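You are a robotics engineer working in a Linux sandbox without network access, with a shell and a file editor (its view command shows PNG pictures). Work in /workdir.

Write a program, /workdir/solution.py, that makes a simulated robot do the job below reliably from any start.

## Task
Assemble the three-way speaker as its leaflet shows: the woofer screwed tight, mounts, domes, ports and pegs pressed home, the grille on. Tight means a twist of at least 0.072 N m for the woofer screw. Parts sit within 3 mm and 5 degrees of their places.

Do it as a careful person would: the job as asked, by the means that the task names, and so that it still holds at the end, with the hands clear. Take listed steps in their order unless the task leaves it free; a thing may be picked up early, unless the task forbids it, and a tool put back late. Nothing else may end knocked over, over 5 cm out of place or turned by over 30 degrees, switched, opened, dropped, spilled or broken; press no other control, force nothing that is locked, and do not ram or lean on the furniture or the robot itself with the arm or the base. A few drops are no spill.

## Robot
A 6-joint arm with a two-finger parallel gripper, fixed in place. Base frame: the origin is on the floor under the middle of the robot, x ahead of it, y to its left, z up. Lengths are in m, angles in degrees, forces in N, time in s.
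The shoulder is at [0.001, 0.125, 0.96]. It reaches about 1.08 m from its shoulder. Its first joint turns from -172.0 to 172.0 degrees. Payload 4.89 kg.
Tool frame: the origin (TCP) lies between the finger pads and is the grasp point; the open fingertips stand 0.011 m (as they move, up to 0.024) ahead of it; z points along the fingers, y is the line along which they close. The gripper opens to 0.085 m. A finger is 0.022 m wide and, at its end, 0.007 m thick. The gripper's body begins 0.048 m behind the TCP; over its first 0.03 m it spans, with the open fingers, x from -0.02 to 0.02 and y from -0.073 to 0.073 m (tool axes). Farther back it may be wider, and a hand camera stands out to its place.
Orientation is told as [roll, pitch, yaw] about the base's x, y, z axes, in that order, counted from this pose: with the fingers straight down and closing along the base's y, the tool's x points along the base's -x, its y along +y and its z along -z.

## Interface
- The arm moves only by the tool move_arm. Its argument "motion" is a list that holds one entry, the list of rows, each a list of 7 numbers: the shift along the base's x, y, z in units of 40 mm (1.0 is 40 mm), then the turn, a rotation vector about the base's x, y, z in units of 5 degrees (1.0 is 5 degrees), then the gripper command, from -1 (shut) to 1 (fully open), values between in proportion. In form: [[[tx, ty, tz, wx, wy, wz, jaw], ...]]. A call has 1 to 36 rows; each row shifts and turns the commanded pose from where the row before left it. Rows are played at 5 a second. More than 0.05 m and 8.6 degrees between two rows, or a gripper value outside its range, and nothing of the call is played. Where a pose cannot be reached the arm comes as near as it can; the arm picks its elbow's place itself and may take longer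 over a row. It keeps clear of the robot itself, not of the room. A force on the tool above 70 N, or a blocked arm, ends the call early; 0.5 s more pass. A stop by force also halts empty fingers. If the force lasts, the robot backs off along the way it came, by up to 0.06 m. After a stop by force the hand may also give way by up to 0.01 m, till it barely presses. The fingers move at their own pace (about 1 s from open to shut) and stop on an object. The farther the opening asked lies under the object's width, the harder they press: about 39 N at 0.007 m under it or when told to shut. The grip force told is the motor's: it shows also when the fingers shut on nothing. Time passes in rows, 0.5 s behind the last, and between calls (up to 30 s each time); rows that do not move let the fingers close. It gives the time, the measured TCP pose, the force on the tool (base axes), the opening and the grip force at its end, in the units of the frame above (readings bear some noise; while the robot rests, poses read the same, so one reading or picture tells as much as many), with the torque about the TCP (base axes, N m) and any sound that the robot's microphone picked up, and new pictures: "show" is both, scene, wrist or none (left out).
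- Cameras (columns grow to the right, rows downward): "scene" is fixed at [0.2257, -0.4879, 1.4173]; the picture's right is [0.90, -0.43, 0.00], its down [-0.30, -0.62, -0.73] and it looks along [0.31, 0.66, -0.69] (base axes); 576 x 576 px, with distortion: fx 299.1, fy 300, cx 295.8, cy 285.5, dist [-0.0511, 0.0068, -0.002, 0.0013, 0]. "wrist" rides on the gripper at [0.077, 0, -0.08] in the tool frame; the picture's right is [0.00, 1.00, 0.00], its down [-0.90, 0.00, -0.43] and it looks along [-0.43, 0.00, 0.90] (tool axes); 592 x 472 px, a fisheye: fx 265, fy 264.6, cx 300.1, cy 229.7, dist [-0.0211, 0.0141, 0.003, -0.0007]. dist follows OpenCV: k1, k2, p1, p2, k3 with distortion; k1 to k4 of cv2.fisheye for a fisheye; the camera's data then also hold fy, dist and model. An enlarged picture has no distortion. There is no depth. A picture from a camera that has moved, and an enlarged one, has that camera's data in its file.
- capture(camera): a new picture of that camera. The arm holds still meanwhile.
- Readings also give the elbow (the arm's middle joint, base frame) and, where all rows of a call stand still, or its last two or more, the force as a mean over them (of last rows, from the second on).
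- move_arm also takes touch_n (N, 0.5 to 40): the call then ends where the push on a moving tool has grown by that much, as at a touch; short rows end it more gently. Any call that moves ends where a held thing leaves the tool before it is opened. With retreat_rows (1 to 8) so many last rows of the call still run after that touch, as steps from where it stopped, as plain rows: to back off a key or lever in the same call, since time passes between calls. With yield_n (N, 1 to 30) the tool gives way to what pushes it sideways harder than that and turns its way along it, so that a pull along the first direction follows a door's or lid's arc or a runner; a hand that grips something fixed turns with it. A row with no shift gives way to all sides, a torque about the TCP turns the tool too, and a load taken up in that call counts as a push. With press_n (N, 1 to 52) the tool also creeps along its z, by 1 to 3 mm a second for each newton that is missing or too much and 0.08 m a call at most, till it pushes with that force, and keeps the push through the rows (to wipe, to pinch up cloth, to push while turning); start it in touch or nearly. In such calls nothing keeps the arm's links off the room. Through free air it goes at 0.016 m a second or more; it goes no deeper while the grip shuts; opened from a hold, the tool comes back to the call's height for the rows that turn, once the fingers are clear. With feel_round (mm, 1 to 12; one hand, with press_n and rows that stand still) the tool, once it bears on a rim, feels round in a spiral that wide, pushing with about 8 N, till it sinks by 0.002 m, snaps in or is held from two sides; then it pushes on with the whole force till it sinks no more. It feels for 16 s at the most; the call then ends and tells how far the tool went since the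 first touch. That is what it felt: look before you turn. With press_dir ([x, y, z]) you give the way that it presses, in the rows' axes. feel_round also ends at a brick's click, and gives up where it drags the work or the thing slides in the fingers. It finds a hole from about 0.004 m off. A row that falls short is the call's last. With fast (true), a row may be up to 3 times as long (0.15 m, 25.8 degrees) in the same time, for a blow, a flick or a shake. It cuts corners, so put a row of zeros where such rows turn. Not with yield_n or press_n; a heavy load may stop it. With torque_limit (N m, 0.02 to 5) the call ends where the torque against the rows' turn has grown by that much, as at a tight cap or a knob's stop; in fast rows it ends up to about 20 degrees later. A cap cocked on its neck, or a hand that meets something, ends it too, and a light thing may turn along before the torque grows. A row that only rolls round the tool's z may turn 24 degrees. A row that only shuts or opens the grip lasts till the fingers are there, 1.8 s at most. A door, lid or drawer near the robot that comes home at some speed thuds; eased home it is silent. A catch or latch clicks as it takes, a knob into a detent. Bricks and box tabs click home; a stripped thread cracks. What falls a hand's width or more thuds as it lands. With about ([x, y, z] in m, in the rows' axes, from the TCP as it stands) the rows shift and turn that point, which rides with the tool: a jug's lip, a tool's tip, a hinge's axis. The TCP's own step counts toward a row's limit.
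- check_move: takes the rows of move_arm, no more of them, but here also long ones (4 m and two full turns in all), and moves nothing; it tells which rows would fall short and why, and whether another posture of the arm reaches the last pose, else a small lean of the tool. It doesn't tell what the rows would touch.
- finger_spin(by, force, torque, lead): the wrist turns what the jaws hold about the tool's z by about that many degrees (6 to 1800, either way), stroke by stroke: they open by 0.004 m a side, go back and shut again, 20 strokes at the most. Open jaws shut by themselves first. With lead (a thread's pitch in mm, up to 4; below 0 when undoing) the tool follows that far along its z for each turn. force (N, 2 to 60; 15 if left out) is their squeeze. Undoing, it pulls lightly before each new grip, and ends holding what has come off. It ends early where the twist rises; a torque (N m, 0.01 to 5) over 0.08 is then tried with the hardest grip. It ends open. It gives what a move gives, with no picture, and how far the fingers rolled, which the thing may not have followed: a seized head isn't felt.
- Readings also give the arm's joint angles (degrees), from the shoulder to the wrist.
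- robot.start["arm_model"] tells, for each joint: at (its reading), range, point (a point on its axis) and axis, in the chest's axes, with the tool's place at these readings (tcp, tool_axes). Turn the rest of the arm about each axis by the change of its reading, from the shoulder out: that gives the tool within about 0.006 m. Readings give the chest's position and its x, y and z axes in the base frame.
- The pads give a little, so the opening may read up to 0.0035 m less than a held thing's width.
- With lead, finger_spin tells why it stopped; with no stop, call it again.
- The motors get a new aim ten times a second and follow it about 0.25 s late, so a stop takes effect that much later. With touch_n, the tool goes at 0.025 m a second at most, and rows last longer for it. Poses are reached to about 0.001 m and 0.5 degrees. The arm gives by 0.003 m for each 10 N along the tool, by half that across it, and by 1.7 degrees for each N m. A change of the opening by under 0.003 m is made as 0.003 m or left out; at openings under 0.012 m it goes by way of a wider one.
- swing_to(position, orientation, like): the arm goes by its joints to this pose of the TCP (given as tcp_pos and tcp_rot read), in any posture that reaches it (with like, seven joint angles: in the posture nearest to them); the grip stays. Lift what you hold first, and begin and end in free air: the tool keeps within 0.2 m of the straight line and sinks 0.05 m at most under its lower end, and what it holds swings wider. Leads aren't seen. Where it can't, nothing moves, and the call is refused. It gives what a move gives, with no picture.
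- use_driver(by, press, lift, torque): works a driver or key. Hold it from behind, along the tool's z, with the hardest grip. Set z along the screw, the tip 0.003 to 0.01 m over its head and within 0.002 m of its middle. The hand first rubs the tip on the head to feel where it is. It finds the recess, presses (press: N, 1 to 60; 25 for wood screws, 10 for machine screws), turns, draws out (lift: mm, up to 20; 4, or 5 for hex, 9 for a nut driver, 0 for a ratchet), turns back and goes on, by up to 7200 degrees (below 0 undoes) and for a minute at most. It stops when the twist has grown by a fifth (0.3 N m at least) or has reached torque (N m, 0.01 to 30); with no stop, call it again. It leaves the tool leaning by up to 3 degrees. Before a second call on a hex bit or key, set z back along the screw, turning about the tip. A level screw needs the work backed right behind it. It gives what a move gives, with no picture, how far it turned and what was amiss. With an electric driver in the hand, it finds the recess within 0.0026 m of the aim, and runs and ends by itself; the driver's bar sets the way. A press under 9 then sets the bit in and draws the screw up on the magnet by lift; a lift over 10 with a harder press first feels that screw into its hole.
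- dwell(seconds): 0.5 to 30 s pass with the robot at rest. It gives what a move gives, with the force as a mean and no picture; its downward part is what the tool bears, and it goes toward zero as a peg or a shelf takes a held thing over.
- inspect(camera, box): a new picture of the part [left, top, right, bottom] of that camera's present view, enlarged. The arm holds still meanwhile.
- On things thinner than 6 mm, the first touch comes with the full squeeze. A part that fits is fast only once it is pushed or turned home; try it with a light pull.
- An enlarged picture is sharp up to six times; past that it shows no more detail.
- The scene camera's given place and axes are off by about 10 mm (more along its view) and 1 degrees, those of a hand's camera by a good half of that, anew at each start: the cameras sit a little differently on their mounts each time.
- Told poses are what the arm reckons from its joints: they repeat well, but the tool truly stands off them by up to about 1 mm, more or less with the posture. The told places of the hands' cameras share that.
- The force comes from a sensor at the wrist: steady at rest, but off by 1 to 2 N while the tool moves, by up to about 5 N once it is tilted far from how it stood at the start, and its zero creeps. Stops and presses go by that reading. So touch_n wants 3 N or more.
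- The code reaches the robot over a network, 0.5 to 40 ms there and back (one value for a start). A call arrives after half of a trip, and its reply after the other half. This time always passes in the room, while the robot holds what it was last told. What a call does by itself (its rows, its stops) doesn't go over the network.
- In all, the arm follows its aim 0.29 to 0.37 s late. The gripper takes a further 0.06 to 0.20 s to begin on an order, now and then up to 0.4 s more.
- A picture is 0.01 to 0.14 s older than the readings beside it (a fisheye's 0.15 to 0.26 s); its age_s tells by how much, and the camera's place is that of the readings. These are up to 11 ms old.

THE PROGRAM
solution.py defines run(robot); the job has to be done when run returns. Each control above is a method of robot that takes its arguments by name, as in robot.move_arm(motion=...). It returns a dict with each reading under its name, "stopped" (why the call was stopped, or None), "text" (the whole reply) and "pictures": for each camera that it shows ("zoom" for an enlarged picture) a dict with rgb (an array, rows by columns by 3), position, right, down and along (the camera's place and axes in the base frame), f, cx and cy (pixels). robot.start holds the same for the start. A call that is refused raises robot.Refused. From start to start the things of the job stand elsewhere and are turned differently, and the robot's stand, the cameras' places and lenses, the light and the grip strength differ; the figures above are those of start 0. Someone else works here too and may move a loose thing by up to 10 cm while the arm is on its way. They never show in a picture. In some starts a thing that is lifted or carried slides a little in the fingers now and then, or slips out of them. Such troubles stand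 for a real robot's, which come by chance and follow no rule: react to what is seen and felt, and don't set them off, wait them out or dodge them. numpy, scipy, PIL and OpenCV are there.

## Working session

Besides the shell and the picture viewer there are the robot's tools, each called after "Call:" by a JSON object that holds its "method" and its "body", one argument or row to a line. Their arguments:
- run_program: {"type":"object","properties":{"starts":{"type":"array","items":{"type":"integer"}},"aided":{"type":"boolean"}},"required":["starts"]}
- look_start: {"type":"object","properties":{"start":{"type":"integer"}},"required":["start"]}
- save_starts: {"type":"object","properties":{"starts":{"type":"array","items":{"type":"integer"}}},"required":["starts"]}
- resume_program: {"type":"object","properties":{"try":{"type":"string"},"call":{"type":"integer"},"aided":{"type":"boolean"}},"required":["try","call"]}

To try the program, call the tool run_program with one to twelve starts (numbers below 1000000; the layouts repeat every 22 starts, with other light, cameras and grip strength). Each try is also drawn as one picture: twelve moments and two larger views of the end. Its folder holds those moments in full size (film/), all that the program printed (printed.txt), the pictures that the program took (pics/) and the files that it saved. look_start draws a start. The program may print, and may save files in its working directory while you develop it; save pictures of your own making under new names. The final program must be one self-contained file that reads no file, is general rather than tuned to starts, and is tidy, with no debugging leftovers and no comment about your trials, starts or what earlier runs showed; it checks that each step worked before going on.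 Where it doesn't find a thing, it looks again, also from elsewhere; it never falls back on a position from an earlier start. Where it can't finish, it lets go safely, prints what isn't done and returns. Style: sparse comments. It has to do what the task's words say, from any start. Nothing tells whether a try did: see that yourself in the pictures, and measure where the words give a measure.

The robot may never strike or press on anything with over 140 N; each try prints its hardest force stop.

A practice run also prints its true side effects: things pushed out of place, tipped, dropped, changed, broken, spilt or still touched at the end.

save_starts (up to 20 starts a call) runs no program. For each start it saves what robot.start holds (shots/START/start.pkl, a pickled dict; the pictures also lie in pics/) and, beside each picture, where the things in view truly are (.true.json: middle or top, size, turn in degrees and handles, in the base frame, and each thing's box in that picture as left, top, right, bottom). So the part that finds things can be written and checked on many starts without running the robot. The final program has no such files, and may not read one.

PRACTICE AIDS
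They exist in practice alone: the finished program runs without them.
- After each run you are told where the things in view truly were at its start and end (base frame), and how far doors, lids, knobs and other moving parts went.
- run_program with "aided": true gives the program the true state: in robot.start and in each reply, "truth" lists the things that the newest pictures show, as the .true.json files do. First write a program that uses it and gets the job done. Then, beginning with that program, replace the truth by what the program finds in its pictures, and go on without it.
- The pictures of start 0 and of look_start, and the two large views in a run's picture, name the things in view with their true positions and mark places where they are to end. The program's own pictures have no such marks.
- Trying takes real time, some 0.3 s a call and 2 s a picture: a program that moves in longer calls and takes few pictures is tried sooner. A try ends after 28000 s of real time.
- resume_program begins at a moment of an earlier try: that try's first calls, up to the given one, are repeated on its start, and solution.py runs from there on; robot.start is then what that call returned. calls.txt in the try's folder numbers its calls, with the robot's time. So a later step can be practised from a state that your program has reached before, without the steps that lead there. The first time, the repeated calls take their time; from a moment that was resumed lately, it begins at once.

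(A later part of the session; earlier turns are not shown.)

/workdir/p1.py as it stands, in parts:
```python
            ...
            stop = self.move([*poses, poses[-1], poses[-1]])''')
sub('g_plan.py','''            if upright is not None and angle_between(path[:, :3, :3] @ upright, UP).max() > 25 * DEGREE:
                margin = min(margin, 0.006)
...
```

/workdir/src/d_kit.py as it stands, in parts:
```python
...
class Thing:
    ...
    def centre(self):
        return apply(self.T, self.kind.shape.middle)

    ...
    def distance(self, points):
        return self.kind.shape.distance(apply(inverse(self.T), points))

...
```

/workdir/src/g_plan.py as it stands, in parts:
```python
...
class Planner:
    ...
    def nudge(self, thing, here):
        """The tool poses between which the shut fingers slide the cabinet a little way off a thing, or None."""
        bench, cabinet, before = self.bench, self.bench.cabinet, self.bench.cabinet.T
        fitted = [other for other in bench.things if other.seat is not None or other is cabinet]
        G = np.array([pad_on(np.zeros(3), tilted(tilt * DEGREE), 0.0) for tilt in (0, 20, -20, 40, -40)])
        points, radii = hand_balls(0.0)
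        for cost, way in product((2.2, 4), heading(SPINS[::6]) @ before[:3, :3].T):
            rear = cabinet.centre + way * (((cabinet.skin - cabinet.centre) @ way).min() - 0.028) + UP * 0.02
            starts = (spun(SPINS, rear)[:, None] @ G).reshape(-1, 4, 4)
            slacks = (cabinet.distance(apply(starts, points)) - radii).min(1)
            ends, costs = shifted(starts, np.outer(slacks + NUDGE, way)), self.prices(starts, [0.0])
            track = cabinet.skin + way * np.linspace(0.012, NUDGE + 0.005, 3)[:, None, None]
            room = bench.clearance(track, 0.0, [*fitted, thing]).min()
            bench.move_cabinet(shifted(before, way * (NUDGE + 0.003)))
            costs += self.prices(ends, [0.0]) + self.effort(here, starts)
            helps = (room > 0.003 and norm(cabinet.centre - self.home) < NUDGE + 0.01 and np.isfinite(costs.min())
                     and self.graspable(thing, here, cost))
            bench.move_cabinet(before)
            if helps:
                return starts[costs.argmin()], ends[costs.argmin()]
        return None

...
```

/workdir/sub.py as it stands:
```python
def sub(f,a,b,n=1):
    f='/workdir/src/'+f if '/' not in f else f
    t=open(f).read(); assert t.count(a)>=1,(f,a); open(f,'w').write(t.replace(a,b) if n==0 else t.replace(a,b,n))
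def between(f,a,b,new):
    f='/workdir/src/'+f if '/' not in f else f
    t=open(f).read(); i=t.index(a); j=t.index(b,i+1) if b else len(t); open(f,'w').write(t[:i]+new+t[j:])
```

```bash
cd /workdir; sed -n 420,640p src/i_job.py
```

```text
        for patience in (0.6, 2.0, 9.0):
            target = self.pick(thing, seat, patience)
            if target is None:
                return
            self.put_down(target)
        raise Trouble(f"the {kind.name} cannot be brought to its place")

    def choose(self, kind, seat):
        """The loose part that is easiest to bring to this seat; those that may roll go first."""
        def rank(thing):
            plan = self.planner.direct(thing, seat, self.arm.T)
            cost = plan[1] if plan else 20 if self.planner.picks(thing, self.arm.T) else 40
            return cost - 200 * (thing.centre[2] - self.bench.top)

        loose = self.bench.loose(kind)
        return min(loose, key=rank) if len(loose) > 1 else loose[0]

    # Fitting

    def insert(self, seat):
        """Puts the held part into its hole and lets go."""
        arm, bench, thing = self.arm, self.bench, self.held
        kind = thing.kind
        plan = self.planner.transfer(thing, [(self.grasp, 0, thing.T)], *self.planner.seatings(kind, seat))
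        if not plan:
            self.park()
            raise Trouble(f"the {kind.name} has to be taken anew")
        goal = inverse(bench.cabinet.T) @ plan[2]
        mouth = seat[2] + kind.travel - goal[2, 3]
        if kind is SCREW:
            holes = apply(inverse(bench.cabinet.T) @ bench.seated(WOOFER)[0].T, Woofer.HOLES)
            goal = shifted(goal, 0.6 * level(min(holes - seat, key=norm)))

        def tool(rise):
            return shifted(bench.cabinet.T @ goal, UP * rise) @ self.G

        def depth():
            return mouth - (arm.T - tool(0))[2, 3]

        for feeling_radius in (3, 4, 5):
            self.travel(tool(mouth + 0.018))
            self.study(kind, seat)
            shift, angle = gap(self.G, self.grasp.G)
            if angle > 0.15 or shift > 0.006:
                self.grasp = Grasp(self.G, self.grasp.width, self.grasp.opening, 0)
                raise Trouble(f"the {kind.name} slid in the fingers")
            if kind is WOOFER and arm.lower(tool(0.003), 6) == 0:
                self.study(kind, seat)
            beyond = 0.004 if kind is PEG else 0.001 if kind.release == (0.0,) else 0.0
            arm.lower(tool(-beyond), 6, gently=(mouth + beyond + 0.003, mouth - 0.008))
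            DEBUG("insert", kind.name, "depth", depth() * 1000, "of", mouth * 1000, "off", (arm.T - tool(0))[:3, 3] * 1000, arm.reply["ft_force"])
            deep_enough = depth() > (kind.entry if kind is PEG else mouth - 0.0015)
            doubt = 0.0 if deep_enough or arm.feel(6 if kind is SCREW else 10, feeling_radius) else 0.005
            DEBUG("felt", depth() * 1000, "off", (arm.T - tool(0))[:3, 3] * 1000, gap(arm.T, tool(0))[1] / DEGREE, doubt) if not deep_enough else None
            if depth() > kind.entry + doubt:
                if kind is PEG:
                    arm.lower(shifted(arm.aim, -UP * 0.014), 12, gently=(0.014, 0.0))
                    DEBUG("driven", depth() * 1000, arm.reply["ft_force"], arm.reply.get("heard"))
                self.release(0.025 + kind.shape.height / 3)
                thing.seat = seat
                return thing
            arm.shift(UP * (depth() + 0.016))
        self.park()
        raise Trouble(f"the {kind.name} does not go into its hole")

    def press(self, thing):
        """Presses a part home with the fingertips; a peg's pin is gripped first, which sets the peg upright."""
        arm, bench, kind = self.arm, self.bench, thing.kind
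        height, opening = kind.straddle
        for force in (15, 30) if kind is GRILLE else (36, 48):
            local = inverse(bench.cabinet.T) @ thing.T
            rise, lean = max(local[2, 3] - thing.seat[2], 0), level(local[:3, 2]) * (kind is PEG)
            frames = bench.cabinet.T @ pose(position=thing.seat + UP * height) @ symmetries(kind.shape)
            askew = 60 * np.abs(symmetries(kind.shape)[:, :3, 0] @ lean)
            goal = inverse(bench.cabinet.T) @ self.planner.bearing(frames, opening, arm.T, [thing], askew)
            self.travel(shifted(bench.cabinet.T @ goal, UP * (rise + kind.shape.height - height + 0.012)), opening)
            self.study(kind, thing.seat)
            arm.lower(shifted(bench.cabinet.T @ goal, UP * (rise + 0.003 * (kind is PEG))), 6, gently=(0.003, 0.0))
            arm.grip(0.0 if kind is PEG else opening)
            snapped = arm.push(force)
            arm.grip(opening)
            arm.shift(UP * 0.035)
            if snapped:
                thing.T = shifted(thing.T, -UP * rise)
                DEBUG.later_look(self, thing)
                return
            rise = self.confirm(thing)
            if rise < 0.0014 and kind is GRILLE:
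                return
        if rise > (0.0024 if kind is GRILLE else 0.0014):
            raise Trouble(f"the {kind.name} does not go home")

    def tighten(self, screw):
        arm, bench, opening = self.arm, self.bench, Ratchet.OPENING
        foot = apply(bench.cabinet.T, screw.seat + UP * SCREW.travel)
        start, sweep = self.planner.stroke(screw, foot, opening)
        self.travel(shifted(start, UP * 0.025), opening)
        self.confirm(screw)
        DEBUG("tighten: sweep", sweep / DEGREE, "lean", angle_between(start[:3, 2], -UP) / DEGREE)
        moved = apply(bench.cabinet.T, screw.seat + UP * SCREW.travel) - foot
        start, foot = shifted(start, moved), foot + moved
        self.travel(shifted(start, UP * 0.025), opening)
        tight = 0 < arm.lower(shifted(start, -UP * 0.005), 4, gently=(0.008, 0.0)) < 0.007
        DEBUG("floor", (arm.T - start)[:3, 3] * 1000, arm.reply["ft_force"])
        tight = tight and Ratchet(arm, shifted(start, UP * (arm.T - start)[2, 3]), foot).tighten(sweep)
        arm.grip(opening)
        arm.shift(UP * 0.025)
        screw.T = bench.cabinet.T @ pose(position=screw.seat + UP * (0 if tight else 0.002))
        if self.confirm(screw) > 0.0018 or not tight:
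            raise Trouble("the screw is not tight")

    def align_woofer(self, woofer):
        """Makes sure that the screws can pass through the woofer's frame into their holes."""
        holes = apply(inverse(self.bench.cabinet.T) @ woofer.T, Woofer.HOLES)[:, :2]
        worst = max(norm(holes - vec(*hole) / 1000).min() for hole in SCREW_HOLES)
        DEBUG("woofer holes", worst * 1000)
        if worst > 0.0009:
            woofer.seat = None
            raise Trouble("the woofer's holes are not over the cabinet's")

    # The steps

    def recover(self):
        arm = self.arm
        if self.grasp:
            self.planner.spurned.append(self.grasp)
        if self.held and abs(arm.width - self.grasp.width) > min(0.004, self.grasp.width / 2):
            self.held.T = arm.T @ inverse(self.G)
            self.forget(self.held)
            self.held = None
            arm.grip(self.grasp.opening)

    def persist(self, step, *arguments):
        tries = self.TRIES
        while tries > 0:
            try:
                return step(*arguments)
            except self.setbacks as trouble:
                tries -= getattr(trouble, "tries", 2)
                print(f"{trouble}; trying again" if tries > 0 else trouble)
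                DEBUG("TROUBLE", trouble)
                self.recover()
        raise Trouble("giving up")

    def place(self, kind, seat):
        """Sees to it that a part stands in this seat's hole; gives that part."""
        thing = next((thing for thing in self.bench.seated(kind) if thing.seat is seat), None)
        if not thing and not self.held:
            self.search(kind)
            thing = next((thing for thing in self.bench.loose(kind) if self.bench.stands_in(thing, seat)), None)
        if thing:
            thing.seat = seat
        else:
            if not self.held:
                self.fetch(kind, seat)
            thing = self.insert(seat)
            thing.T = self.bench.cabinet.T @ pose(position=seat + UP * (0.0045 if kind is SCREW else 0.002)) @ pose(
                axes(UP, self.bench.cabinet.T[:3, :3].T @ thing.T[:3, 0]))
            self.confirm(thing)
            if kind is WOOFER:
                self.align_woofer(thing)
        return thing

    def steps(self):
        """(what it achieves, action, kind, seat) in the leaflet's order."""
        def screw_down(kind, seat):
            self.tighten(self.place(kind, seat))

        def press_home(kind, seat):
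            self.press(self.place(kind, seat))

        stages = [("seated", self.place, WOOFER), ("set in", self.place, SCREW), ("tight", screw_down, SCREW)]
        stages += [("home", press_home, kind) for kind in (*MOUNTS, *DOMES, PORT, PEG, GRILLE)]
        seats = {kind: list(np.array(kind.seats) / 1000) for kind in PARTS}
        return [(f"{kind.name}{f' {k + 1}' if kind.count > 1 else ''} {state}", action, kind, seat)
                for state, action, kind in stages for k, seat in enumerate(seats[kind])]

    def withdraw(self):
        if self.held:
            self.park()
        if self.planner:
            self.face(self.bench.cabinet.centre, 0.4)

    def work(self, steps):
        try:
            if not self.bench:
                self.persist(self.survey)
            while steps:
                DEBUG("=====", steps[0][0])
                self.cabinet_checked, self.grasp, self.planner.spurned, self.tried = False, None, [], []
                self.persist(*steps[0][1:])
                steps.pop(0)
                DEBUG.checkpoint(self, steps)
            print("The speaker is assembled.")
        except self.setbacks:
            print("Not done:", ", ".join(step[0] for step in steps))
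        with suppress(*self.setbacks):
            self.withdraw()


def run(robot):
    job = Job(robot)
    DEBUG.begin(job)
    job.work(job.steps())
```

```bash
cd /workdir; cat src/f_bench.py
```

```text
# ---------------------------------------------------------------- what is on the bench

def grid(xs, ys, zs):
    return np.stack(np.meshgrid(xs, ys, zs, indexing="ij"), -1)


@cache
def templates(kind, rest):
    """The cell size, the height of the outline, and (yaw, kernel) of a kind seen from above."""
    shape, T = kind.shape, kind.rests[rest]
    lying = abs(T[2, 2]) < 0.7
    cell, margin = np.clip(shape.radius / 12, 0.001, 0.004), max(0.003, 0.1 * min(shape.width, 0.1))
    span = np.arange(-int((shape.radius + margin) / cell), int((shape.radius + margin) / cell) + 1) * cell
    skin, middle = apply(T, shape.skin), apply(T, shape.middle)
    spread = norm(skin[:, :2] - middle[:2])
    height = middle[2] if lying else skin[spread > 0.85 * spread.max(), 2].max()
    period, steps = (2 * math.pi, 20) if lying else (2 * math.pi / max(shape.symmetry, 1), 1)
    if shape.symmetry:
        steps = int(period * shape.radius / 0.018) + 1
    levels = np.linspace(0, 2 * middle[2], 13) if isinstance(shape, Lathe) else [height - 0.001]
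    points, kernels = grid(span, span, levels), []
    for yaw in np.arange(steps) * period / steps:
        distance = shape.distance(apply(inverse(spun(yaw) @ shifted(T, -level(middle))), points)).min(-1)
        inside, around = distance <= 0.0002, (distance > cell / 2) & (distance < margin + cell / 2)
        kernels.append((yaw, (inside / inside.sum() - around / around.sum()).astype(np.float32)))
    return cell, height, kernels


def landing(eye, points, height):
    """Where the lines of sight through these points meet a level plane."""
    return eye + (points - eye) * ((eye[2] - height) / np.maximum(eye[2] - points[..., 2:], 1e-6))


def sightings(kind, rest, view, support, overhang=None):
    """(pose, score) of the places where a picture looks like this kind resting on the support."""
    cell, height, kernels = templates(kind, rest)
    below = view.eye[2] - support(view.eye[None])[0]
    middle = view.eye + view.camera[:3, 2] * below / max(-view.camera[2, 2], 0.4)
    extent = min(400 * view.pixel_size(middle), 0.8)
    span = np.linspace(-extent, extent, 40)
    coarse = grid(middle[0] + span, middle[1] + span, middle[2:]).reshape(-1, 3)
    coarse = coarse[view.sees(coarse)]
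    if not len(coarse):
        return []
    low, high = coarse.min(0) - kind.shape.radius, coarse.max(0) + kind.shape.radius
    spots = grid(np.arange(low[0], high[0], cell), np.arange(low[1], high[1], cell), [0.0])[:, :, 0]
    spots[..., 2] = support(spots)
    image = view.shows(kind.colour, spots + UP * height)
    if image.sum() < 0.3 * (kernels[0][1] > 0).sum():
        return []
    floor = image * overhang(view, spots + UP * height) if overhang else 0 * image
    scores = np.array([cv2.filter2D(image - floor, -1, kernel, borderType=cv2.BORDER_CONSTANT)
                       + (0.55 * cv2.filter2D(floor, -1, np.maximum(kernel, 0)) if floor.any() else 0)
                       for _, kernel in kernels])
    best, which = scores.max(0), scores.argmax(0)
    size = len(kernels[0][1]) // 3 | 1
    peaks = np.argwhere((best >= ndimage.maximum_filter(best, size))
                        & (best > np.maximum(ndimage.minimum_filter(best, size) + 0.01, 0.15)))
    T = shifted(kind.rests[rest], -level(apply(kind.rests[rest], kind.shape.middle)))
    return [(spun(kernels[which[i, j]][0], spots[i, j]) @ T, best[i, j]) for i, j in peaks]


def cabinet_poses(view):
    """(pose, quality) of what may be the cabinet, at whatever height the bench is, best first."""
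    seen = [entry for height in np.arange(0.6, 0.9, 0.03)
            for entry in sightings(CABINET, 0, view, lambda spots: np.full(spots.shape[:-1], height))]
    fits = [fit(CABINET.shape, T @ spun(half_turn), [view], on_plane(0.01, 0.05, 0.02))
            for T, _ in sorted(seen, key=second, reverse=True)[:8] for half_turn in (0, math.pi)]
    return sorted(fits, key=second, reverse=True)


def share_of(material, points, views):
    return float(np.median([view.shows(material, points).sum() / max(view.sees(points).sum(), 1) for view in views]))


def match_colour(thing, views, twists):
    """The pose near the thing's own at which the most of it has its colour in all the pictures."""
    arms, random = thing.skin[::len(thing.skin) // 80 + 1] - thing.centre, np.random.default_rng(0)
    states = np.zeros((1, len(twists)))
    for scatter in (1, 0.5, 0.25, 0.12):
        states = np.repeat(states, 600 // len(states), 0)
        states = states + scatter * random.normal(size=states.shape)
        moves = states @ twists
        points = apply(pose(turn(moves[:, 3:]), thing.centre + moves[:, :3]), arms)
        score = sum(np.where(view.sees(points), view.shows(thing.kind.colour, points), 0.7).mean(1) for view in views)
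        states = states[np.argsort(0.004 * dot(states, states) - score)[:15]]
    return twisted(thing.T, states[0] @ twists, thing.centre)


class Bench:
    """The bench top, the things on it that are recognised, and the space that the others may fill."""
    CELL, SPAN, TALLEST = 0.006, 0.78, 0.33
    ORIGIN = vec(-SPAN, -0.06, 0)

    def __init__(self, cabinet, base, views):
        self.cabinet, self.things, self.base, self.top = cabinet, [cabinet], base, cabinet.T[2, 3]
        span = np.arange(-0.9, 0.9, 0.01)
        spots = grid(cabinet.T[0, 3] + span, cabinet.T[1, 3] + span, [self.top])[:, :, 0]
        votes = sum(view.shows("mat", spots) for view in views)
        labels, _ = ndimage.label(ndimage.binary_opening(votes > 1.5, np.ones((3, 3))))
        mat = spots[labels == np.bincount(labels[labels > 0]).argmax()]
        corners = cv2.boxPoints(cv2.minAreaRect(mat[:, :2].astype(np.float32)))
        along = max(corners[1] - corners[0], corners[2] - corners[1], key=norm)
        back = unit(vec(-along[1], along[0], 0))
        back *= np.sign(back @ (cabinet.centre - base))
        front, rear = np.percentile((mat - cabinet.T[:3, 3]) @ back, [0.1, 99.9])
        self.frame = pose(axes(UP, np.cross(back, UP)), cabinet.T[:3, 3] + back * front)
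        self.depth = rear - front
        size = vec(self.SPAN, self.depth + 0.03, self.TALLEST + 0.06) - self.ORIGIN
        self.filled, self.field = np.zeros(np.ceil(size / self.CELL).astype(int), bool), None

    def centres(self, cells):
        """The places of cells of the clutter's grid, given by their flat indices."""
        return apply(self.frame, self.ORIGIN + self.CELL * np.column_stack(np.unravel_index(cells, self.filled.shape)))

    def move_cabinet(self, T):
        change = T @ inverse(self.cabinet.T)
        for thing in self.things:
            if thing.seat is not None or thing is self.cabinet:
                thing.T = change @ thing.T

    def holds(self, points, margin=0.0):
        local = apply(inverse(self.frame), points)
        return (local[..., 1] > margin) & (local[..., 1] < self.depth - margin) & (np.abs(local[..., 0]) < self.SPAN)

    def overhang(self, view, points):
        """Which of the points are seen against the floor."""
        return apply(inverse(self.frame), landing(view.eye, points, self.top))[..., 1] < 0.003

    def spots(self, pitch, margin=0.0):
        """A grid over the bench top."""
        local = grid(np.arange(-self.SPAN, self.SPAN, pitch), np.arange(margin, self.depth - margin, pitch), [0.0])
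        return apply(self.frame, local.reshape(-1, 3))

    def tiles(self):
        """The middles of patches that together cover the bench round the cabinet, in an order to visit them."""
        spots = self.spots(0.01)
        spots = spots[(norm(spots - self.cabinet.centre) < 0.6) & (norm(level(spots - self.base)) < 1.08)]
        tiles, _ = kmeans2(spots, len(spots) // 500 + 1, 30, minit="++", seed=1)
        bearings = wrap(azimuth(tiles - self.base) - azimuth(self.cabinet.centre - self.base))
        return list(tiles[np.argsort(np.where(norm(level(tiles - self.base)) > 0.8, bearings, 9 - bearings))])

    def seated(self, kind):
        return [thing for thing in self.things if thing.kind is kind and thing.seat is not None]

    def loose(self, kind):
        return [thing for thing in self.things if thing.kind is kind and thing.seat is None]

    def board_under(self, points, skip=None):
        """The height of the bench, or of the board, under these points."""
        heights = np.full(points.shape[:-1], self.top)
        for thing in self.things:
            if isinstance(thing.kind.shape, Board) and thing is not skip:
                x, y, _ = np.moveaxis(np.abs(apply(inverse(thing.T), points)), -1, 0)
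                over = (x < thing.kind.shape.half[0]) & (y < thing.kind.shape.half[1])
                heights[over] = np.maximum(heights[over], thing.T[2, 3] + thing.kind.shape.height)
        return heights

    def look_through(self, view, points, *images):
        """Which points are seen against the bench, which against the bare mat, and the images' values there."""
        mat = cv2.erode((view.colour("mat") > 127).astype(np.uint8), np.ones((2, 2), np.uint8))
        layers = np.dstack([view.clear, mat, *images]).astype(np.float32)
        clear, mat, *values = lookup(layers, np.round(view.project(points))).T
        behind, seen = landing(view.eye, points, self.top), (clear > 0) & (points[:, 2] < view.eye[2])
        told = seen & (apply(inverse(self.frame), behind)[:, 1] > 0.015)
        return told, seen & (mat > 0) & self.holds(behind, -0.02), *values

    def carve(self, views):
        """Keeps as clutter the space through which no picture shows the mat or a recognised thing."""
        filled = np.zeros_like(self.filled)
        filled[..., :round(self.TALLEST / self.CELL)] = True
        balance = np.zeros(filled.shape, np.int8)
        for view in views:
            known = np.zeros(view.clear.shape, np.float32)
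            for thing in sorted(self.things, key=lambda thing: thing.centre[2]):
                if view.sees(thing.skin).any():
                    view.cover(known, thing.skin, float(thing.skin[:, 2].max()))
            known = cv2.dilate(known, np.ones((5, 5), np.uint8))
            for cells in np.array_split(np.flatnonzero(filled), filled.sum() // 100000 + 1):
                points = self.centres(cells)
                told, empty, height = self.look_through(view, points, known)
                balance.flat[cells] += np.where(height > 0, -1 * (points[:, 2] > height), 1).astype(np.int8) * told
                filled.flat[cells] = ~empty
        filled &= balance >= 2
        footprint = ndimage.binary_opening(filled[..., 1:3].all(-1), np.ones((2, 2)))
        labels, _ = ndimage.label(filled & ndimage.binary_dilation(footprint)[..., None])
        self.filled = (labels > 0) & np.isin(labels, labels[footprint, 1])
        self.measure_clutter()

    def trim(self, view):
        """Drops the clutter through which a picture shows the mat."""
        self.filled[self.filled.copy()] = ~self.look_through(view, self.centres(np.flatnonzero(self.filled)))[1]
        self.measure_clutter()

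    def unclutter(self, things):
        """Drops the small heaps of clutter that have turned out to be these things."""
        labels, _ = ndimage.label(self.filled)
        spots = self.centres(np.flatnonzero(self.filled))
        away = np.min([norm(level(spots - thing.centre)) - thing.kind.shape.radius for thing in things], 0)
        self.filled &= np.isin(labels, labels[self.filled][away > 0.03])
        self.measure_clutter()

    def measure_clutter(self):
        """Works out the distance to the clutter, and to the wall behind the bench, for every cell."""
        self.filled[:, int((self.depth - self.ORIGIN[1]) / self.CELL) + 1:] = True
        self.field = ((ndimage.distance_transform_edt(~self.filled) - 0.5) * self.CELL).astype(np.float32)

    def clearance(self, points, radii, skip=(), cap=0.02):
        """For each row of balls, the least gap to the clutter and the things; the bench top is left out."""
        index = (apply(inverse(self.frame), points).reshape(-1, 3) - self.ORIGIN) / self.CELL
        gaps = ndimage.map_coordinates(self.field, index.T, order=1, mode="nearest")
        radii = np.broadcast_to(radii, points.shape[:-1]).ravel()
        gaps = np.minimum(gaps + np.maximum(-index[:, 1], 0) * self.CELL - radii, cap)
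        flat = points.reshape(-1, 3)
        low = np.flatnonzero(flat[:, 2] - radii < self.top + 0.14)
        spots, reach = flat[low].astype(np.float32), (radii[low] + cap).astype(np.float32)
        for thing in self.things:
            if thing not in skip:
                offsets = spots - thing.centre.astype(np.float32)
                near = low[np.einsum("ij,ij->i", offsets, offsets) < (reach + thing.kind.shape.radius) ** 2]
                gaps[near] = np.minimum(gaps[near], thing.distance(flat[near]) - radii[near])
        return gaps.reshape(points.shape[:-1]).min(-1)

    def best_views(self, thing, views, count=3):
        others = [other for other in self.things if other is not thing]
        probes = thing.skin[::max(len(thing.kind.shape.skin) // 24, 1)]
        ranked = []
        for view in views:
            shown = view.sees(probes)
            for other in others if shown.any() else ():
                shown &= other.unhidden(probes + UP * 0.002, view.eye)
            if shown.mean() > 0.4:
                ranked.append((view.pixel_size(thing.centre) / shown.mean() ** 2, len(ranked), view))
        return [view for cost, _, view in sorted(ranked)[:count] if cost < 3 * min(ranked)[0]]

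    def neighbours(self, thing, margin=0.0):
        return [other for other in self.things if other is not thing
                and norm(other.centre - thing.centre) < other.kind.shape.radius + thing.kind.shape.radius + margin]

    def perched(self, thing):
        return thing.lying and self.board_under(thing.skin, thing).max() > self.top + 0.005

    def refit(self, thing, views, slide, spin, afresh=False):
        """Fits a resting thing to the pictures; gives its pose and the share of its outline that was found."""
        shape, starts, perched = thing.kind.shape, [thing.T], self.perched(thing)
        twists = on_plane(slide, spin if thing.lying or shape.symmetry else 1e-6, 1e-6)
        wider = on_plane(0.15 * shape.radius, 0.15, 1e-6)
        ray, across = unit(views[0].eye - thing.centre), unit(np.cross(UP, thing.T[:3, 2]))
        if perched:
            twists = np.vstack([twists, freedoms([ray * 0.0015], [across * 0.08])])
            wider = np.vstack([wider, freedoms([ray * 0.008], [across * 0.25])])
        elif afresh and shape.width > 0.02:
            twists = np.vstack([twists, freedoms([ray * 0.001])])
        if afresh and thing.lying:
            starts.append(match_colour(thing, views, wider))
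            if perched:
                flat = align(thing.T[:3, 2], level(thing.T[:3, 2]) + UP * thing.kind.rests[0][2, 2])
                low = landing(views[0].eye, thing.centre, self.top + apply(thing.kind.rests[0], shape.middle)[2])
                starts.append(shifted(swivelled(thing.T, flat, thing.centre), low - thing.centre))
            for T in starts[:]:
                on_bench = apply(T, shape.skin)[:, 2].max() < self.top + shape.width + 0.002
                end_for_end = turn(math.pi * (UP if on_bench else unit(UP - T[:3, 2] * T[2, 2])))
                starts.append(swivelled(T, end_for_end, apply(T, shape.middle)))
        T, quality = max((fit(shape, T, views, twists, self.neighbours(thing, 0.06)) for T in starts), key=second)
        sunk = max(self.top - apply(T, shape.skin)[:, 2].min(), 0) if perched else (thing.T - T)[2, 3]
        return shifted(T, ray * sunk / max(ray[2], 0.5)), quality

    def evidence(self, thing, views):
        """The share of a thing that stands out from what bears it, is not hidden, and has its colour."""
        points, shares = thing.skin[::len(thing.kind.shape.skin) // 100 + 1], []
        for view in views:
            shown = points[:, 2] > self.board_under(points, thing).min() + 0.0015
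            for other in self.neighbours(thing):
                shown &= other.unhidden(points, view.eye)
            shares.append(np.mean(shown * view.shows(thing.kind.colour, points)))
        return np.median(shares)

    def settle(self, thing):
        """Brings a thing that is nearly in one of its rests right into it; tells whether it was."""
        axis, support = thing.T[:3, 2], self.board_under(thing.centre[None], thing)[0]
        for rest in thing.kind.rests:
            way = unit(level(axis)) * norm(rest[:2, 2]) + UP * rest[2, 2]
            rise = support + apply(rest, thing.kind.shape.middle)[2] - thing.centre[2]
            if angle_between(axis, way) < 0.1 and abs(rise) < 0.002:
                thing.T = shifted(swivelled(thing.T, align(axis, way), thing.centre), UP * rise)
                return True
        return False

    def fit_anyhow(self, thing, views):
        """Finds how a thing lies, whichever way that is, in pictures from several sides; tells whether it is there."""
        kind, shape, others = thing.kind, thing.kind.shape, self.neighbours(thing, 0.06)
        swing, flips = (1.2, (0, math.pi)) if isinstance(shape, Lathe) else (0.15, (0,))
        twists = freedoms(np.eye(3) * min(0.3 * shape.radius, 0.012), np.eye(3) * min(0.3, 0.015 / shape.radius))
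        spot = level(thing.centre) + UP * self.board_under(thing.centre[None], thing)[0]

        def refined(T, doubt, flip):
            T = swivelled(T, turn(flip * T[:3, 0]), apply(T, shape.middle))
            thing.T, quality = fit(shape, T, views, doubt * twists, others)
            quality *= 1 + self.settle(thing) * (0.3 if kind is SCREW and thing.lying else 0.1)
            height, air = thing.skin[:, 2].min() - self.top, self.clearance(thing.skin, 0.0, [thing])
            borne = ramp(height, -0.004, -0.0015) * ramp(min(height, air), 0.009, 0.004)
            near = ramp(norm(level(thing.centre - spot)) - shape.radius, 0.025, 0.012)
            quality *= 0.4 + 0.6 * borne * near * (not self.overlaps(thing))
            return thing.T, quality * ramp(self.evidence(thing, views), 0.04, 0.16)

        turns = turn(swing * np.random.default_rng(0).normal(size=(14, 3)))
        starts = [thing.T] + [match_colour(Thing(kind, T), views, freedoms(np.eye(3) * 0.01, np.eye(3) * swing / 4))
                              for T in swivelled(thing.T, turns, thing.centre)]
        starts += [match_colour(Thing(kind, T), views, on_plane(0.01, 0.6, 1e-6)) for rest in kind.rests
                   for T in spun(SPINS[:12:6], spot) @ shifted(rest, -level(apply(rest, shape.middle)))]
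        starts += [spun(azimuth(thing.T[:3, 0]), thing.centre - shape.middle - UP * depth)
                   for depth in np.linspace(0, kind.travel, 4)]
        fits = [refined(T, 0.6, flip) for T, flip in product(starts, flips)]
        for doubt in (1, 0.5, 0.2):
            fits += [refined(T, doubt, flip) for (T, _), flip in product(sorted(fits, key=second)[-5:], flips)]
        thing.T, quality = max(fits, key=second)
        DEBUG.fit("anyhow", thing, thing.T, quality, views, "axis", thing.T[:3, 2], "at", apply(inverse(self.cabinet.T), thing.centre) * 1000, "evidence", self.evidence(thing, views), "mat", self.footing(thing, views))
        on_mat = kind is SCREW and thing.centre[2] < self.top + 0.015 and self.footing(thing, views) > 0.55
        return quality > (0.33 if on_mat else 0.5)

    def stands_in(self, thing, seat):
        """Whether a turned part stands well in this seat's hole."""
        T, kind = inverse(self.cabinet.T) @ thing.T, thing.kind
        astray = norm(apply(inverse(T), seat + UP * kind.travel)[:2])
        depth = seat[2] + kind.travel - T[2, 3]
        return isinstance(kind.shape, Lathe) and T[2, 2] > 0.98 and astray < 0.0025 and depth > kind.entry + 0.001

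    def footing(self, thing, views):
        """How much of what surrounds a thing is the mat or a board."""
        around = thing.centre + 1.15 * thing.kind.shape.radius * heading(np.arange(0, 6.28, 0.2))
        on_board = np.mean(self.board_under(around, thing) > self.top + 0.005)
        return max(share_of("mat", around, views), on_board * self.perched(thing))

    def overlaps(self, thing):
        return any((other.distance(thing.skin) < (0.0003 if other.kind is thing.kind else -0.002)).mean() > 0.12
                   or norm(other.centre - thing.centre) < 0.006 for other in self.neighbours(thing))

    def in_line(self, thing, view):
        """Whether a picture shows a known thing of the same kind just there."""
        ray = unit(thing.centre - view.eye)
        return any(norm(np.cross(other.centre - view.eye, ray)) < 0.4 * thing.kind.shape.radius
                   for other in self.things if other.kind is thing.kind)

    def explained(self, thing, view):
        """Whether the line of sight to a thing meets a known turned part that could be taken for it."""
        line = thing.centre + unit(view.eye - thing.centre) * np.arange(-0.06, 0.06, 0.002)[:, None]
        return any(other.distance(line).min() < 0.003 for other in self.neighbours(thing, 0.06)
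                   if isinstance(other.kind.shape, Lathe) and (other.kind is PEG) == (thing.kind is PEG)
                   and (other.seat is None or other.kind is thing.kind))

    def missing(self, kind):
        return kind.count - sum(thing.kind is kind for thing in self.things)

    def glimpses(self, kind, rests, views, least):
        """(pose, score, view) where the pictures look like a kind in one of these rests, likeliest first."""
        return sorted(((T, score, view) for view in views if (view.fisheye is None) == (kind.shape.width < 0.03)
                       for rest in rests for T, score in sightings(kind, rest, view, self.board_under, self.overhang)
                       if score > least), key=second, reverse=True)

    def matches(self, kind, views):
        """(thing, score) for the places where the pictures show a kind resting as it is laid out."""
        small, radius = kind.shape.width < 0.03, kind.shape.radius
        least_quality, least_footing = (0.18, 0.55) if kind is SCREW else (0.42, 0.1)
        least_likeness = 0.65 if isinstance(kind.shape, Lathe) and not small else 0.3
        tried, budget = [], 2 * self.missing(kind) + 5
        for T, score, view in self.glimpses(kind, [0], views, 0.3):
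            thing = Thing(kind, T)
            if (any(norm(thing.centre - centre) < 0.7 * radius for centre in tried)
                    or not self.holds(thing.centre, -0.01) or self.footing(thing, [view]) < least_footing
                    or self.overlaps(thing)):
                continue
            shown = [view] + [other for other in self.best_views(thing, views) if other is not view][:2]
            slide, spin = 0.0008 + 0.03 * radius, min(0.1, 0.005 / radius)
            thing.T, quality = self.refit(thing, shown, slide, spin)
            if thing.lying and quality > 0.12 and share_of(kind.colour, thing.skin, shown) > 0.2:
                thing.T, quality = self.refit(thing, shown, slide, spin, afresh=True)
            footing, remote = self.footing(thing, shown), max(norm(thing.centre - self.cabinet.centre) - 0.5, 0)
            likeness = share_of(kind.colour, thing.skin, shown)
            DEBUG.detail(kind.name, thing.centre, round(score, 2), round(quality, 2), round(footing, 2), round(likeness, 2))
            if (quality > least_quality and footing > least_footing and likeness > least_likeness
                    and not self.in_line(thing, view)):
                yield thing, score + quality - (1 - footing) * (kind is SCREW) - 2 * remote
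            tried.append(thing.centre)
            budget -= 1
            if not budget:
                return

    def suspects(self, kind, views):
        """(thing, score) where the pictures show a kind's colour and no known thing accounts for it."""
        for T, score, view in self.glimpses(kind, range(len(kind.rests)), views, 0.15):
            thing = Thing(kind, T)
            rise = self.board_under(thing.centre[None])[0] - self.top
            if ((rise > 0 or self.footing(thing, [view]) > 0.3) and self.holds(thing.centre, -0.01)
                    and not self.in_line(thing, view) and not self.explained(thing, view)):
                yield thing, score * (1.8 if kind is SCREW and rise > 0.05 else 1)

    def detect(self, kinds, views):
        """Adds the best matches of these kinds to the things, as far as any are missing."""
        found = [entry for kind in kinds if self.missing(kind) for entry in self.matches(kind, views)]
        for thing, _ in sorted(found, key=second, reverse=True):
            if self.missing(thing.kind) and not self.overlaps(thing):
                self.things.append(thing)
```

```bash
cd /workdir; cat src/h_drive.py; cat src/d_kit.py; cat stress.py; cat t88.py; ls runs | tail -20
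```

```text
# ---------------------------------------------------------------- driving the arm

def straight(A, B, step=0.045):
    shift, angle = gap(A, B)
    count = max(math.ceil(max(shift / step, angle / (8 * DEGREE))), 1)
    return list(between(A, B, np.arange(1, count + 1) / count))


class Arm:
    def __init__(self, robot):
        self.robot, self.kinematics = robot, Kinematics(robot.start)
        self.lens, self.opening = Lens(mat_tint([robot.start["pictures"]["wrist"]])), MAX_OPENING
        self.biases, self.mount_readings = [np.zeros(3)], []
        self.read(robot.start)
        self.fisheye = self.view(robot.start["pictures"]["wrist"])
        self.aim = self.T

    def read(self, reply):
        self.reply, self.width = reply, round(float(np.clip(reply["grip_width"], 0, MAX_OPENING)), 4)
        rotation = Rotation.from_euler("xyz", reply["tcp_rot"], degrees=True).as_matrix() @ FINGERS_DOWN
        self.T = pose(rotation, reply["tcp_pos"] + np.median(self.biases[-25:], 0))

    def view(self, picture):
        view = View(picture, self.lens)
        if len(self.biases) < 36:
            self.locate_camera(view)
        hide_hand(view, self.width)
        self.T = view.told @ inverse(self.lens.mount)
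        self.biases.append(self.T[:3, 3] - self.reply["tcp_pos"])
        DEBUG.keep(picture, self)
        return view

    def locate_camera(self, view):
        """Tells a shift of the camera on the hand from a bias of the pose readings, which does not turn with it."""
        tool = view.told @ inverse(CAMERA_MOUNT)
        self.mount_readings.append(np.column_stack([tool[:3, :3], np.eye(3), tool[:3, 3] - self.reply["tcp_pos"]]))
        system = np.vstack([*self.mount_readings, 0.1 * np.eye(3, 7, 3)])
        shift = np.linalg.lstsq(system[:, :6], system[:, 6], rcond=None)[0][:3]
        self.lens.mount = shifted(CAMERA_MOUNT, shift * (norm(shift) > 0.0007))

    def wide(self):
        return self.view(self.robot.capture(camera="wrist")["pictures"]["wrist"])

    def zoom(self, point, radius):
        self.fisheye.told = self.T @ self.lens.mount
        rim = self.fisheye.project(point + radius * heading(np.arange(4) * math.pi / 2) @ self.fisheye.told[:3, :3].T)
        size = vec(*self.fisheye.clear.shape[::-1]) - 1
        low = np.clip(rim.min(0), 0, size - 40)
        box = np.r_[low, np.clip(rim.max(0), low + 40, size)]
        return self.view(self.robot.inspect(camera="wrist", box=box.round().astype(int).tolist())["pictures"]["zoom"])

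    def move(self, poses, **guards):
        """Plays a row for each pose; gives the reason for a stop."""
        for first in range(0, len(poses), 36):
            chain = np.array([self.aim, *poses[first:first + 36]])
            turns = rotvec_of(chain[1:, :3, :3] @ np.swapaxes(chain[:-1, :3, :3], 1, 2))
            jaws = np.full(len(turns), np.clip(2 * self.opening / MAX_OPENING - 1, -1, 1))
            rows = np.column_stack([np.diff(chain[:, :3, 3], axis=0) / 0.04, turns / (5 * DEGREE), jaws])
            self.read(self.robot.move_arm(motion=[rows.round(5).tolist()], **guards))
            DEBUG.move(self, chain, guards)
            # Rows go on from the arm's own aim, about which its true pose scatters; a stop resets that aim.
            shift, angle = gap(self.T, chain[-1])
            astray = self.reply["stopped"] or shift > 0.0013 or angle > DEGREE
            self.aim = self.T if astray else between(chain[-1], self.T, 0.3 * (np.abs(rows[:, :6]).max() > 1e-4))
            if astray:
                break
        return self.reply["stopped"]

    def glide(self, poses):
        """Moves through free air and comes to rest."""
        for _ in range(4 + len(poses) // 36):
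            stop = self.move([*poses, poses[-1], poses[-1]])
            # Open fingers that have only borne on a part are also told that it has left them.
            if stop and not ("left the tool" in stop and self.opening > 0):
                raise Trouble(stop.split(";")[0])
            shifts, angles = gap(np.array(poses), self.T)
            if not stop and shifts[-1] < 0.003 and angles[-1] < 0.05:
                return
            nearest = (shifts + 0.1 * angles).argmin()
            poses = [*straight(self.aim, poses[nearest]), *poses[nearest + 1:]]
        self.kinematics.refused.append(self.kinematics.solve(poses[-1])[0])
        raise Trouble("the arm fell short")

    def settle(self, B, weights, tolerance):
        """Aims at B again until the tool is that near, along the axes that count."""
        for _ in range(4):
            if norm((self.T - B)[:3, 3] * weights) > tolerance:
                self.move([B])

    def shift(self, offset):
        self.glide(straight(self.aim, shifted(self.aim, offset)))

    def lower(self, B, force, way=UP, gently=(0.006, 0.0)):
        """Comes down to B along `way`, gently between two heights over it; gives the distance left at a touch."""
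        height = max((self.aim - B)[:3, 3] @ way, 0.001)
        above, high, low = (shifted(B, way * rise) for rise in np.clip((height, *gently), 0, height))
        poses = straight(self.aim, above) + straight(above, high, 0.02) + straight(high, low, 0.0015)
        stop = self.move([*poses, *straight(low, B, 0.02)], touch_n=force)
        return max((self.T - B)[:3, 3] @ way, 1e-6) if stop else 0.0

    def feel(self, force, radius):
        """Feels round, so many mm wide, for the hole on whose rim the held part bears; tells whether it sank in."""
        stop = self.move([self.aim] * 5, press_n=force, press_dir=[0, 0, -1], feel_round=radius)
        DEBUG("feel", self.reply["text"].replace("\n", " ")[:400])
        return "sank" in str(stop) or "snap" in str(self.reply.get("heard"))

    def push(self, force):
        """Presses straight down; tells whether something snapped home."""
        self.move([self.aim] * 7, press_n=force, press_dir=[0, 0, -1])
        DEBUG("push", self.reply.get("heard"), self.width, self.reply["ft_force"])
        return "snap" in str(self.reply.get("heard"))

    def grip(self, opening):
        if abs(opening - self.opening) > 0.001:
            self.opening = opening
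            self.move([self.aim])


class Ratchet:
    """Turns a screw with the fingertips, stroke by stroke, just clear of the face that its head closes on."""
    OPENING, LEAD, CLEARANCE, STEP = 0.016, 0.0008, 0.0004, 23 * DEGREE

    def __init__(self, arm, start, foot):
        self.arm, self.start, self.foot = arm, start, foot
        self.angle = 0.0

    def poses(self, first, last, step, rise):
        turns = turn(np.outer(np.linspace(first, last, math.ceil(abs(last - first) / step) + 1), -UP))
        return shifted(swivelled(self.start, turns, self.foot), UP * rise)

    def stroke(self, angle, torque, step=STEP):
        """Takes a new grip and turns, drawn down by the thread; tells whether the screw withstood that torque."""
        arm, rise = self.arm, self.CLEARANCE + self.LEAD * angle / (2 * math.pi)
        back, forth = self.poses(self.angle, 0, self.STEP, rise), self.poses(0, angle, step, rise)
        arm.opening = self.OPENING
        arm.move([arm.aim, *back], fast=True)
        arm.settle(forth[0], UP, 0.00026)
        arm.opening = 0.0
        stop = arm.move(forth @ inverse(forth[0]) @ arm.aim, torque_limit=torque, fast=True)
        turned = -azimuth((arm.T[:3, :3] @ self.start[:3, :3].T)[:, 0])
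        self.angle = max((turned + 0.1) % (2 * math.pi) - 0.1, 0.0)
        arm.aim = arm.aim if stop else shifted(forth[-1], -UP * self.LEAD * angle / (2 * math.pi))
        DEBUG("stroke", round(self.angle / DEGREE), "of", round(angle / DEGREE), torque, stop and stop[:40], arm.width, "clear", (arm.T[2, 3] - self.start[2, 3]) * 1000, "M", arm.reply["moment"], "F", arm.reply["ft_force"], arm.reply.get("heard"))
        return "torque" in str(stop) and self.gripping and arm.T[2, 3] > self.start[2, 3] + 0.0001

    @property
    def gripping(self):
        return abs(self.arm.width - SCREW.shape.width) < 0.002

    def tighten(self, sweep):
        """Runs the screw in and turns it hard; tells whether it then stands the twist that counts as tight."""
        short, slowly = min(sweep, 36 * DEGREE), 4 * DEGREE
        for _ in range(math.ceil(8 * 2 * math.pi / sweep)):
            if not self.stroke(sweep, 0.07) and self.gripping:
                continue
            if self.stroke(short, 0.08, slowly):
                self.stroke(short, 0.115, slowly)
                if self.stroke(short, 0.08, slowly):
                    return True
            if not self.gripping:
                break
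        return False


# ---------------------------------------------------------------- the kit

@dataclass(eq=False)
class Kind:
    name: str
    shape: Shape
    colour: str
    count: int = 1
    seats: list = ()            # where it ends up, in mm in the cabinet's frame
    travel: float = 0.0         # from the mouth of its hole to its seat
    entry: float = 0.0          # how deep in its hole it stands by itself
    release: tuple = ()         # how far above its seat it may be let go, best first
    grips: tuple = ()           # (height along its axis, width there)
    straddle: tuple = ()        # (height, opening) at which the fingertips bear on it
    spare_grips: tuple = ()     # these serve only to move it

    @cached_property
    def rests(self):
        """The poses in which it can rest on a level surface; the first is how it is laid out."""
        if not isinstance(self.shape, Lathe):
            return [pose()]
        lying, inverted = self.shape.lying(), pose(FINGERS_DOWN, UP * self.shape.height)
        return [lying, pose(), inverted] if self.shape.height > self.shape.width else [pose(), lying, inverted]


def cup(body, flange, bore, height):
    return Lathe((0, 0), (body - 1, 0), (body, 1), (body, height - 6), (flange, height - 6), (flange, height),
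                 (bore, height), (bore, 3), (0, 3))


def dome(body, flange, recess, height):
    return Lathe((0, 0), (body - 1, 0), (body, 1), (body, height - 8), (flange, height - 8), (flange, height - 1),
                 (flange - 1, height), (recess, height), (recess - 1.5, height - 1.5), (0, height - 1.5))


def block(length, pitch, radius):
    return Board((length, 37, 20), [(pitch * (k - 1.5), 0, radius) for k in range(4)])


PEG_HOLES = [(126 * sx, 66 * sy) for sx, sy in CORNERS]
SCREW_HOLES = [(-62 + 37 * sx, 37 * sy) for sx, sy in CORNERS]
PORT_HOLES = [(68, 49), (68, -49)]
CABINET_HOLES = ([(x, y, 4.1) for x, y in PEG_HOLES] + [(x, y, 2.5) for x, y in SCREW_HOLES]
                 + [(x, y, 13.1) for x, y in PORT_HOLES] + [(-62, 0, 38.2), (24, 0, 26.1), (100, 0, 18.1)])

CABINET = Kind("cabinet", Board((280, 160, 76), CABINET_HOLES, symmetry=1), "wood")
BLOCKS = [Kind("peg block", block(172, 42, 4.4), "wood"), Kind("screw block", block(141, 34, 2.8), "wood")]
WOOFER = Kind("woofer", Woofer(), "grey", 1, [(-62, 0, 32.5)], 0.0435, 0.041, (0.0,), [(0.056, 0.02)])
SCREW = Kind("screw", Lathe((0, 0), (1.8, 0), (2.4, 0.6), (2.4, 16), (4.5, 16), (4.5, 18.9), (3.3, 20.1), (0, 20.1)),
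             "steel", 4, [(x, y, 64) for x, y in SCREW_HOLES], 0.016, 0.004, (0.0085, 0.0105), [(0.0172, 0.009)], (),
             [(0.004, 0.0048)])
MOUNTS = [Kind("midrange mount", cup(26, 30, 23, 40), "black", 1, [(24, 0, 42)], 0.034, 0.012, (0.003, 0.012),
               [(0.038, 0.06)], (0.040, 0.042), [(0.008, 0.052)]),
          Kind("tweeter mount", cup(18, 22, 15, 30), "black", 1, [(100, 0, 52)], 0.024, 0.01, (0.003, 0.012),
               [(0.028, 0.044)], (0.030, 0.028), [(0.008, 0.036)])]
DOMES = [Kind("midrange dome", dome(22.5, 28, 17, 34), "grey", 1, [(24, 0, 56)], 0.026, 0.01, (0.003, 0.012),
              [(0.031, 0.056)], (0.034, 0.037), [(0.006, 0.045)]),
         Kind("tweeter dome", dome(14.5, 20, 12, 24), "grey", 1, [(100, 0, 66)], 0.016, 0.006, (0.003, 0.008),
              [(0.021, 0.04)], (0.024, 0.025), [(0.005, 0.029)])]
PORT = Kind("port", Lathe((10, 0), (12, 0), (13, 1), (13, 45), (17.5, 45), (17.5, 53), (10, 53)), "grey", 2,
            [(x, y, 31) for x, y in PORT_HOLES], 0.045, 0.015, (0.003, 0.012, 0.022), [(0.049, 0.035)], (0.053, 0.02),
            [(0.012, 0.026), (0.028, 0.026)])
PEG = Kind("peg", Lathe((0, 0), (3.1, 0), (3.9, 0.8), (3.9, 10), (6.9, 10), (6.9, 40), (2.9, 40), (2.9, 48), (1.2, 51),
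                        (0, 51)),
           "brass", 4, [(x, y, 66) for x, y in PEG_HOLES], 0.010, 0.003, (0.003,), [(0.026, 0.0138), (0.034, 0.0138)],
           (0.040, 0.02), [(0.017, 0.0138), (0.004, 0.0078), (0.045, 0.0058)])
GRILLE = Kind("grille", Board((280, 160, 10), [(x, y, 3.3) for x, y in PEG_HOLES],
                              [(0, 29.3 * k, 112, 10.3) for k in range(-2, 3)]),
              "walnut", 1, [(0, 0, 106)], 0.011, 0.0085, (0.0,), [(0.006, 0.038)], (0.010, 0.022))
PARTS = [WOOFER, SCREW, *MOUNTS, *DOMES, PORT, PEG, GRILLE]


@dataclass(eq=False)
class Thing:
    kind: Kind
    T: np.ndarray
    seat: np.ndarray = None     # its seat in the cabinet's frame, once it is in its hole
    views: list = ()            # the last pictures of it, as long as it has not been touched

    @property
    def centre(self):
        return apply(self.T, self.kind.shape.middle)

    @property
    def skin(self):
        return apply(self.T, self.kind.shape.skin)

    @property
    def lying(self):
        return abs(self.T[2, 2]) < 0.7

    def distance(self, points):
        return self.kind.shape.distance(apply(inverse(self.T), points))

    def unhidden(self, points, eye):
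        ray = unit(eye - points)
        keep = norm(np.cross(self.centre - points, ray)) > self.kind.shape.radius
        if not keep.all():
            keep[~keep] = self.kind.shape.unhidden(apply(inverse(self.T), points[~keep]), apply(inverse(self.T), eye))
        return keep


_rng=[None]; _left=[7]; _P={'woofer':0.5,'grille':0.6,'screw':0.25,'peg':0.2,'port':0.3}; _last=[None]
def _travel(self,B,opening=None):
    arm=self.arm
    if _rng[0] is None: _rng[0]=np.random.default_rng(int(abs(self.bench.cabinet.T[0,3])*1e7))
    if self.held and _left[0] and gap(arm.T,B)[0]>0.08 and norm(level(B[:3,3]-self.bench.cabinet.centre))<0.17:
        if _rng[0].random()<_P.get(self.held.kind.name,0.35)*(0.4 if _last[0] is self.held.kind else 1):
            _left[0]-=1; _last[0]=self.held.kind
            upright = self.G[2, :3] if self.held.kind.shape.symmetry else None
            path=self.planner.route(arm.T,B,round(arm.width,3),*self.cargo(),upright); f=_rng[0].uniform(0,0.85)
            k=int(round(min(f,1)*(len(path)-1))); path=np.array([*path,*[path[-1]]*4])
            chain=np.array([arm.aim,*path[:k+4]]); turns=rotvec_of(chain[1:,:3,:3]@np.swapaxes(chain[:-1,:3,:3],1,2))
            jaws=np.full(len(turns),-1.0); jaws[max(k-1,0):]=2*(self.grasp.width+0.012)/MAX_OPENING-1
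            rows=np.column_stack([np.diff(chain[:,:3,3],axis=0)/0.04,turns/(5*DEGREE),jaws])
            for i in range(0,len(rows),36): arm.read(arm.robot.move_arm(motion=[rows[i:i+36].round(5).tolist()]))
            DEBUG("DROPPED",self.held.kind.name,f,k,len(path),arm.T[:3,3],apply(inverse(self.bench.cabinet.T),arm.T[:3,3]),arm.reply.get("heard"))
            arm.aim=arm.T; arm.move([arm.aim]*2); arm.move([arm.aim])
            raise Trouble(f"rehearsed drop of {self.held.kind.name}")
    _old(self,B,opening)
_old,Job.travel=Job.travel,_travel
from lib import *
D=type('X',(),{'g':globals()})
for run,nn,n in (('046_start110',17,37),('046_start114',17,41),('046_start111',17,28),('046_start111',17,13),('046_start111',17,32),('044_start39',2,136)):
    b,kin,pl,t,A,views=situation(run,nn,n); pl.home=b.cabinet.centre
    C=inverse(b.cabinet.T); t0=time.time()
    plan,direct=pl.course(t,np.array(t.kind.seats[3])/1000,A,.6)
    print(run,n,apply(C,t.centre),plan and DEBUG.plan.__func__(D,plan),round(time.time()-t0,1)); t0=time.time()
    r=pl.nudge(t,A); print('   nudge',r and (apply(C,r[0][:3,3]),apply(C,r[1][:3,3]),(C@r[0])[:3,2]),round(time.time()-t0,1)); t0=time.time()
    try: r=pl.shove(t,A); print('   shove',(apply(C,r[0][:3,3]),apply(C,r[1][:3,3]),(C@r[0])[:3,2]),round(time.time()-t0,1))
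    except Trouble as e: print('  ',e)
042_start31
043_start101
043_start103
043_start27
043_start37
043_start41
043_start50
044_start101
044_start24
044_start29
044_start33
044_start39
044_start56
045_start39
046_start110
046_start111
046_start113
046_start114
046_start118
046_start119
```

```bash
cd /workdir; export OMP_NUM_THREADS=1 OPENBLAS_NUM_THREADS=1
python3 - <<'E'
from sub import *
sub('g_plan.py','''        fitted = [other for other in bench.things if other.seat is not None or other is cabinet]
''','''        if thing.centre[2] > cabinet.centre[2] or cabinet.distance(thing.skin).min() > 0.05:
            return None
        fitted = [other for other in bench.things if other.seat is not None or other is cabinet]
''')
E
cat lg; grep -n "TROUBLE\|=====\|DROPPED" runs/046_start110/log.txt | tail -30; grep -n "TROUBLE\|=====\|DROPPED" runs/046_start111/log.txt | tail -30; ls runs/046_start110 runs/046_start111 | grep state
```

```text
#!/bin/bash
# lg RUN from to : compact log
cut -c1-${W:-150} /workdir/runs/$1/log.txt | grep -v "cand\|register\|stroke\|torque_limit\|checkpoint\|left the tool\| move {'touch\|move {'press" | awk -v a=$2 -v b=$3 '$1>=a && $1<=b {$2=""; print}' | sed 's/  */ /g; s/\[ /[/g'
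87: 114.3   297 ===== woofer seated
100: 139.6   332 ===== screw 1 set in
110: 167.9   372 ===== screw 2 set in
117: 219.2   433 DROPPED screw 0.7854 21 32 [0.68 0.48 0.88] [-0.09  0.02  0.16] None
118: 221.6   436 TROUBLE rehearsed drop of screw
132: 293.9   560 ===== screw 3 set in
139: 338.5   608 DROPPED screw 0.4374 10 27 [0.66 0.45 0.9 ] [-0.13  0.01  0.19] thud
140: 340.9   609 TROUBLE rehearsed drop of screw
167: 479.6   810 ===== screw 4 set in
170: 491.3   831 TROUBLE the screw cannot be got at
181: 571.0   928 TROUBLE the screw cannot be got at
244: 947.4  1421 TROUBLE the screw cannot be got at
294:1419.1  2076 TROUBLE no loose screw was found
315:1496.8  2156 TROUBLE the screw cannot be got at
375:1946.4  2726 TROUBLE no loose screw was found
87: 113.8   267 ===== woofer seated
100: 139.4   299 ===== screw 1 set in
104: 163.9   327 DROPPED screw 0.6729 18 32 [0.74 0.42 0.89] [-0.03  0.04  0.17] None
105: 166.3   329 TROUBLE rehearsed drop of screw
114: 259.8   483 DROPPED screw 0.6646 11 22 [0.75 0.41 0.87] [-0.04  0.05  0.15] None
115: 262.1   485 TROUBLE rehearsed drop of screw
134: 347.4   600 ===== screw 2 set in
154: 409.7   680 ===== screw 3 set in
157: 431.2   742 TROUBLE the screw cannot be got at
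163: 510.4   856 TROUBLE the screw cannot be got at
170: 606.9   967 TROUBLE the screw could not be taken where it was
183: 700.0  1044 DROPPED screw 0.3613 9 30 [0.84 0.4  0.9 ] [-0.11 -0.01  0.18] thud
184: 702.4  1045 TROUBLE rehearsed drop of screw
202: 812.3  1174 ===== screw 4 set in
210: 866.0  1273 TROUBLE the screw cannot be got at
221: 989.1  1456 TROUBLE the screw cannot be got at
242:1142.9  1661 TROUBLE the screw cannot be got at
250:1238.0  1808 TROUBLE the screw cannot be got at
279:1461.8  2075 TROUBLE the screw cannot be got at
313:1783.6  2453 TROUBLE no loose screw was found
350:2146.4  2906 TROUBLE no loose screw was found
state16.pkl
state17.pkl
state18.pkl
state19.pkl
state16.pkl
state17.pkl
state18.pkl
state19.pkl
```

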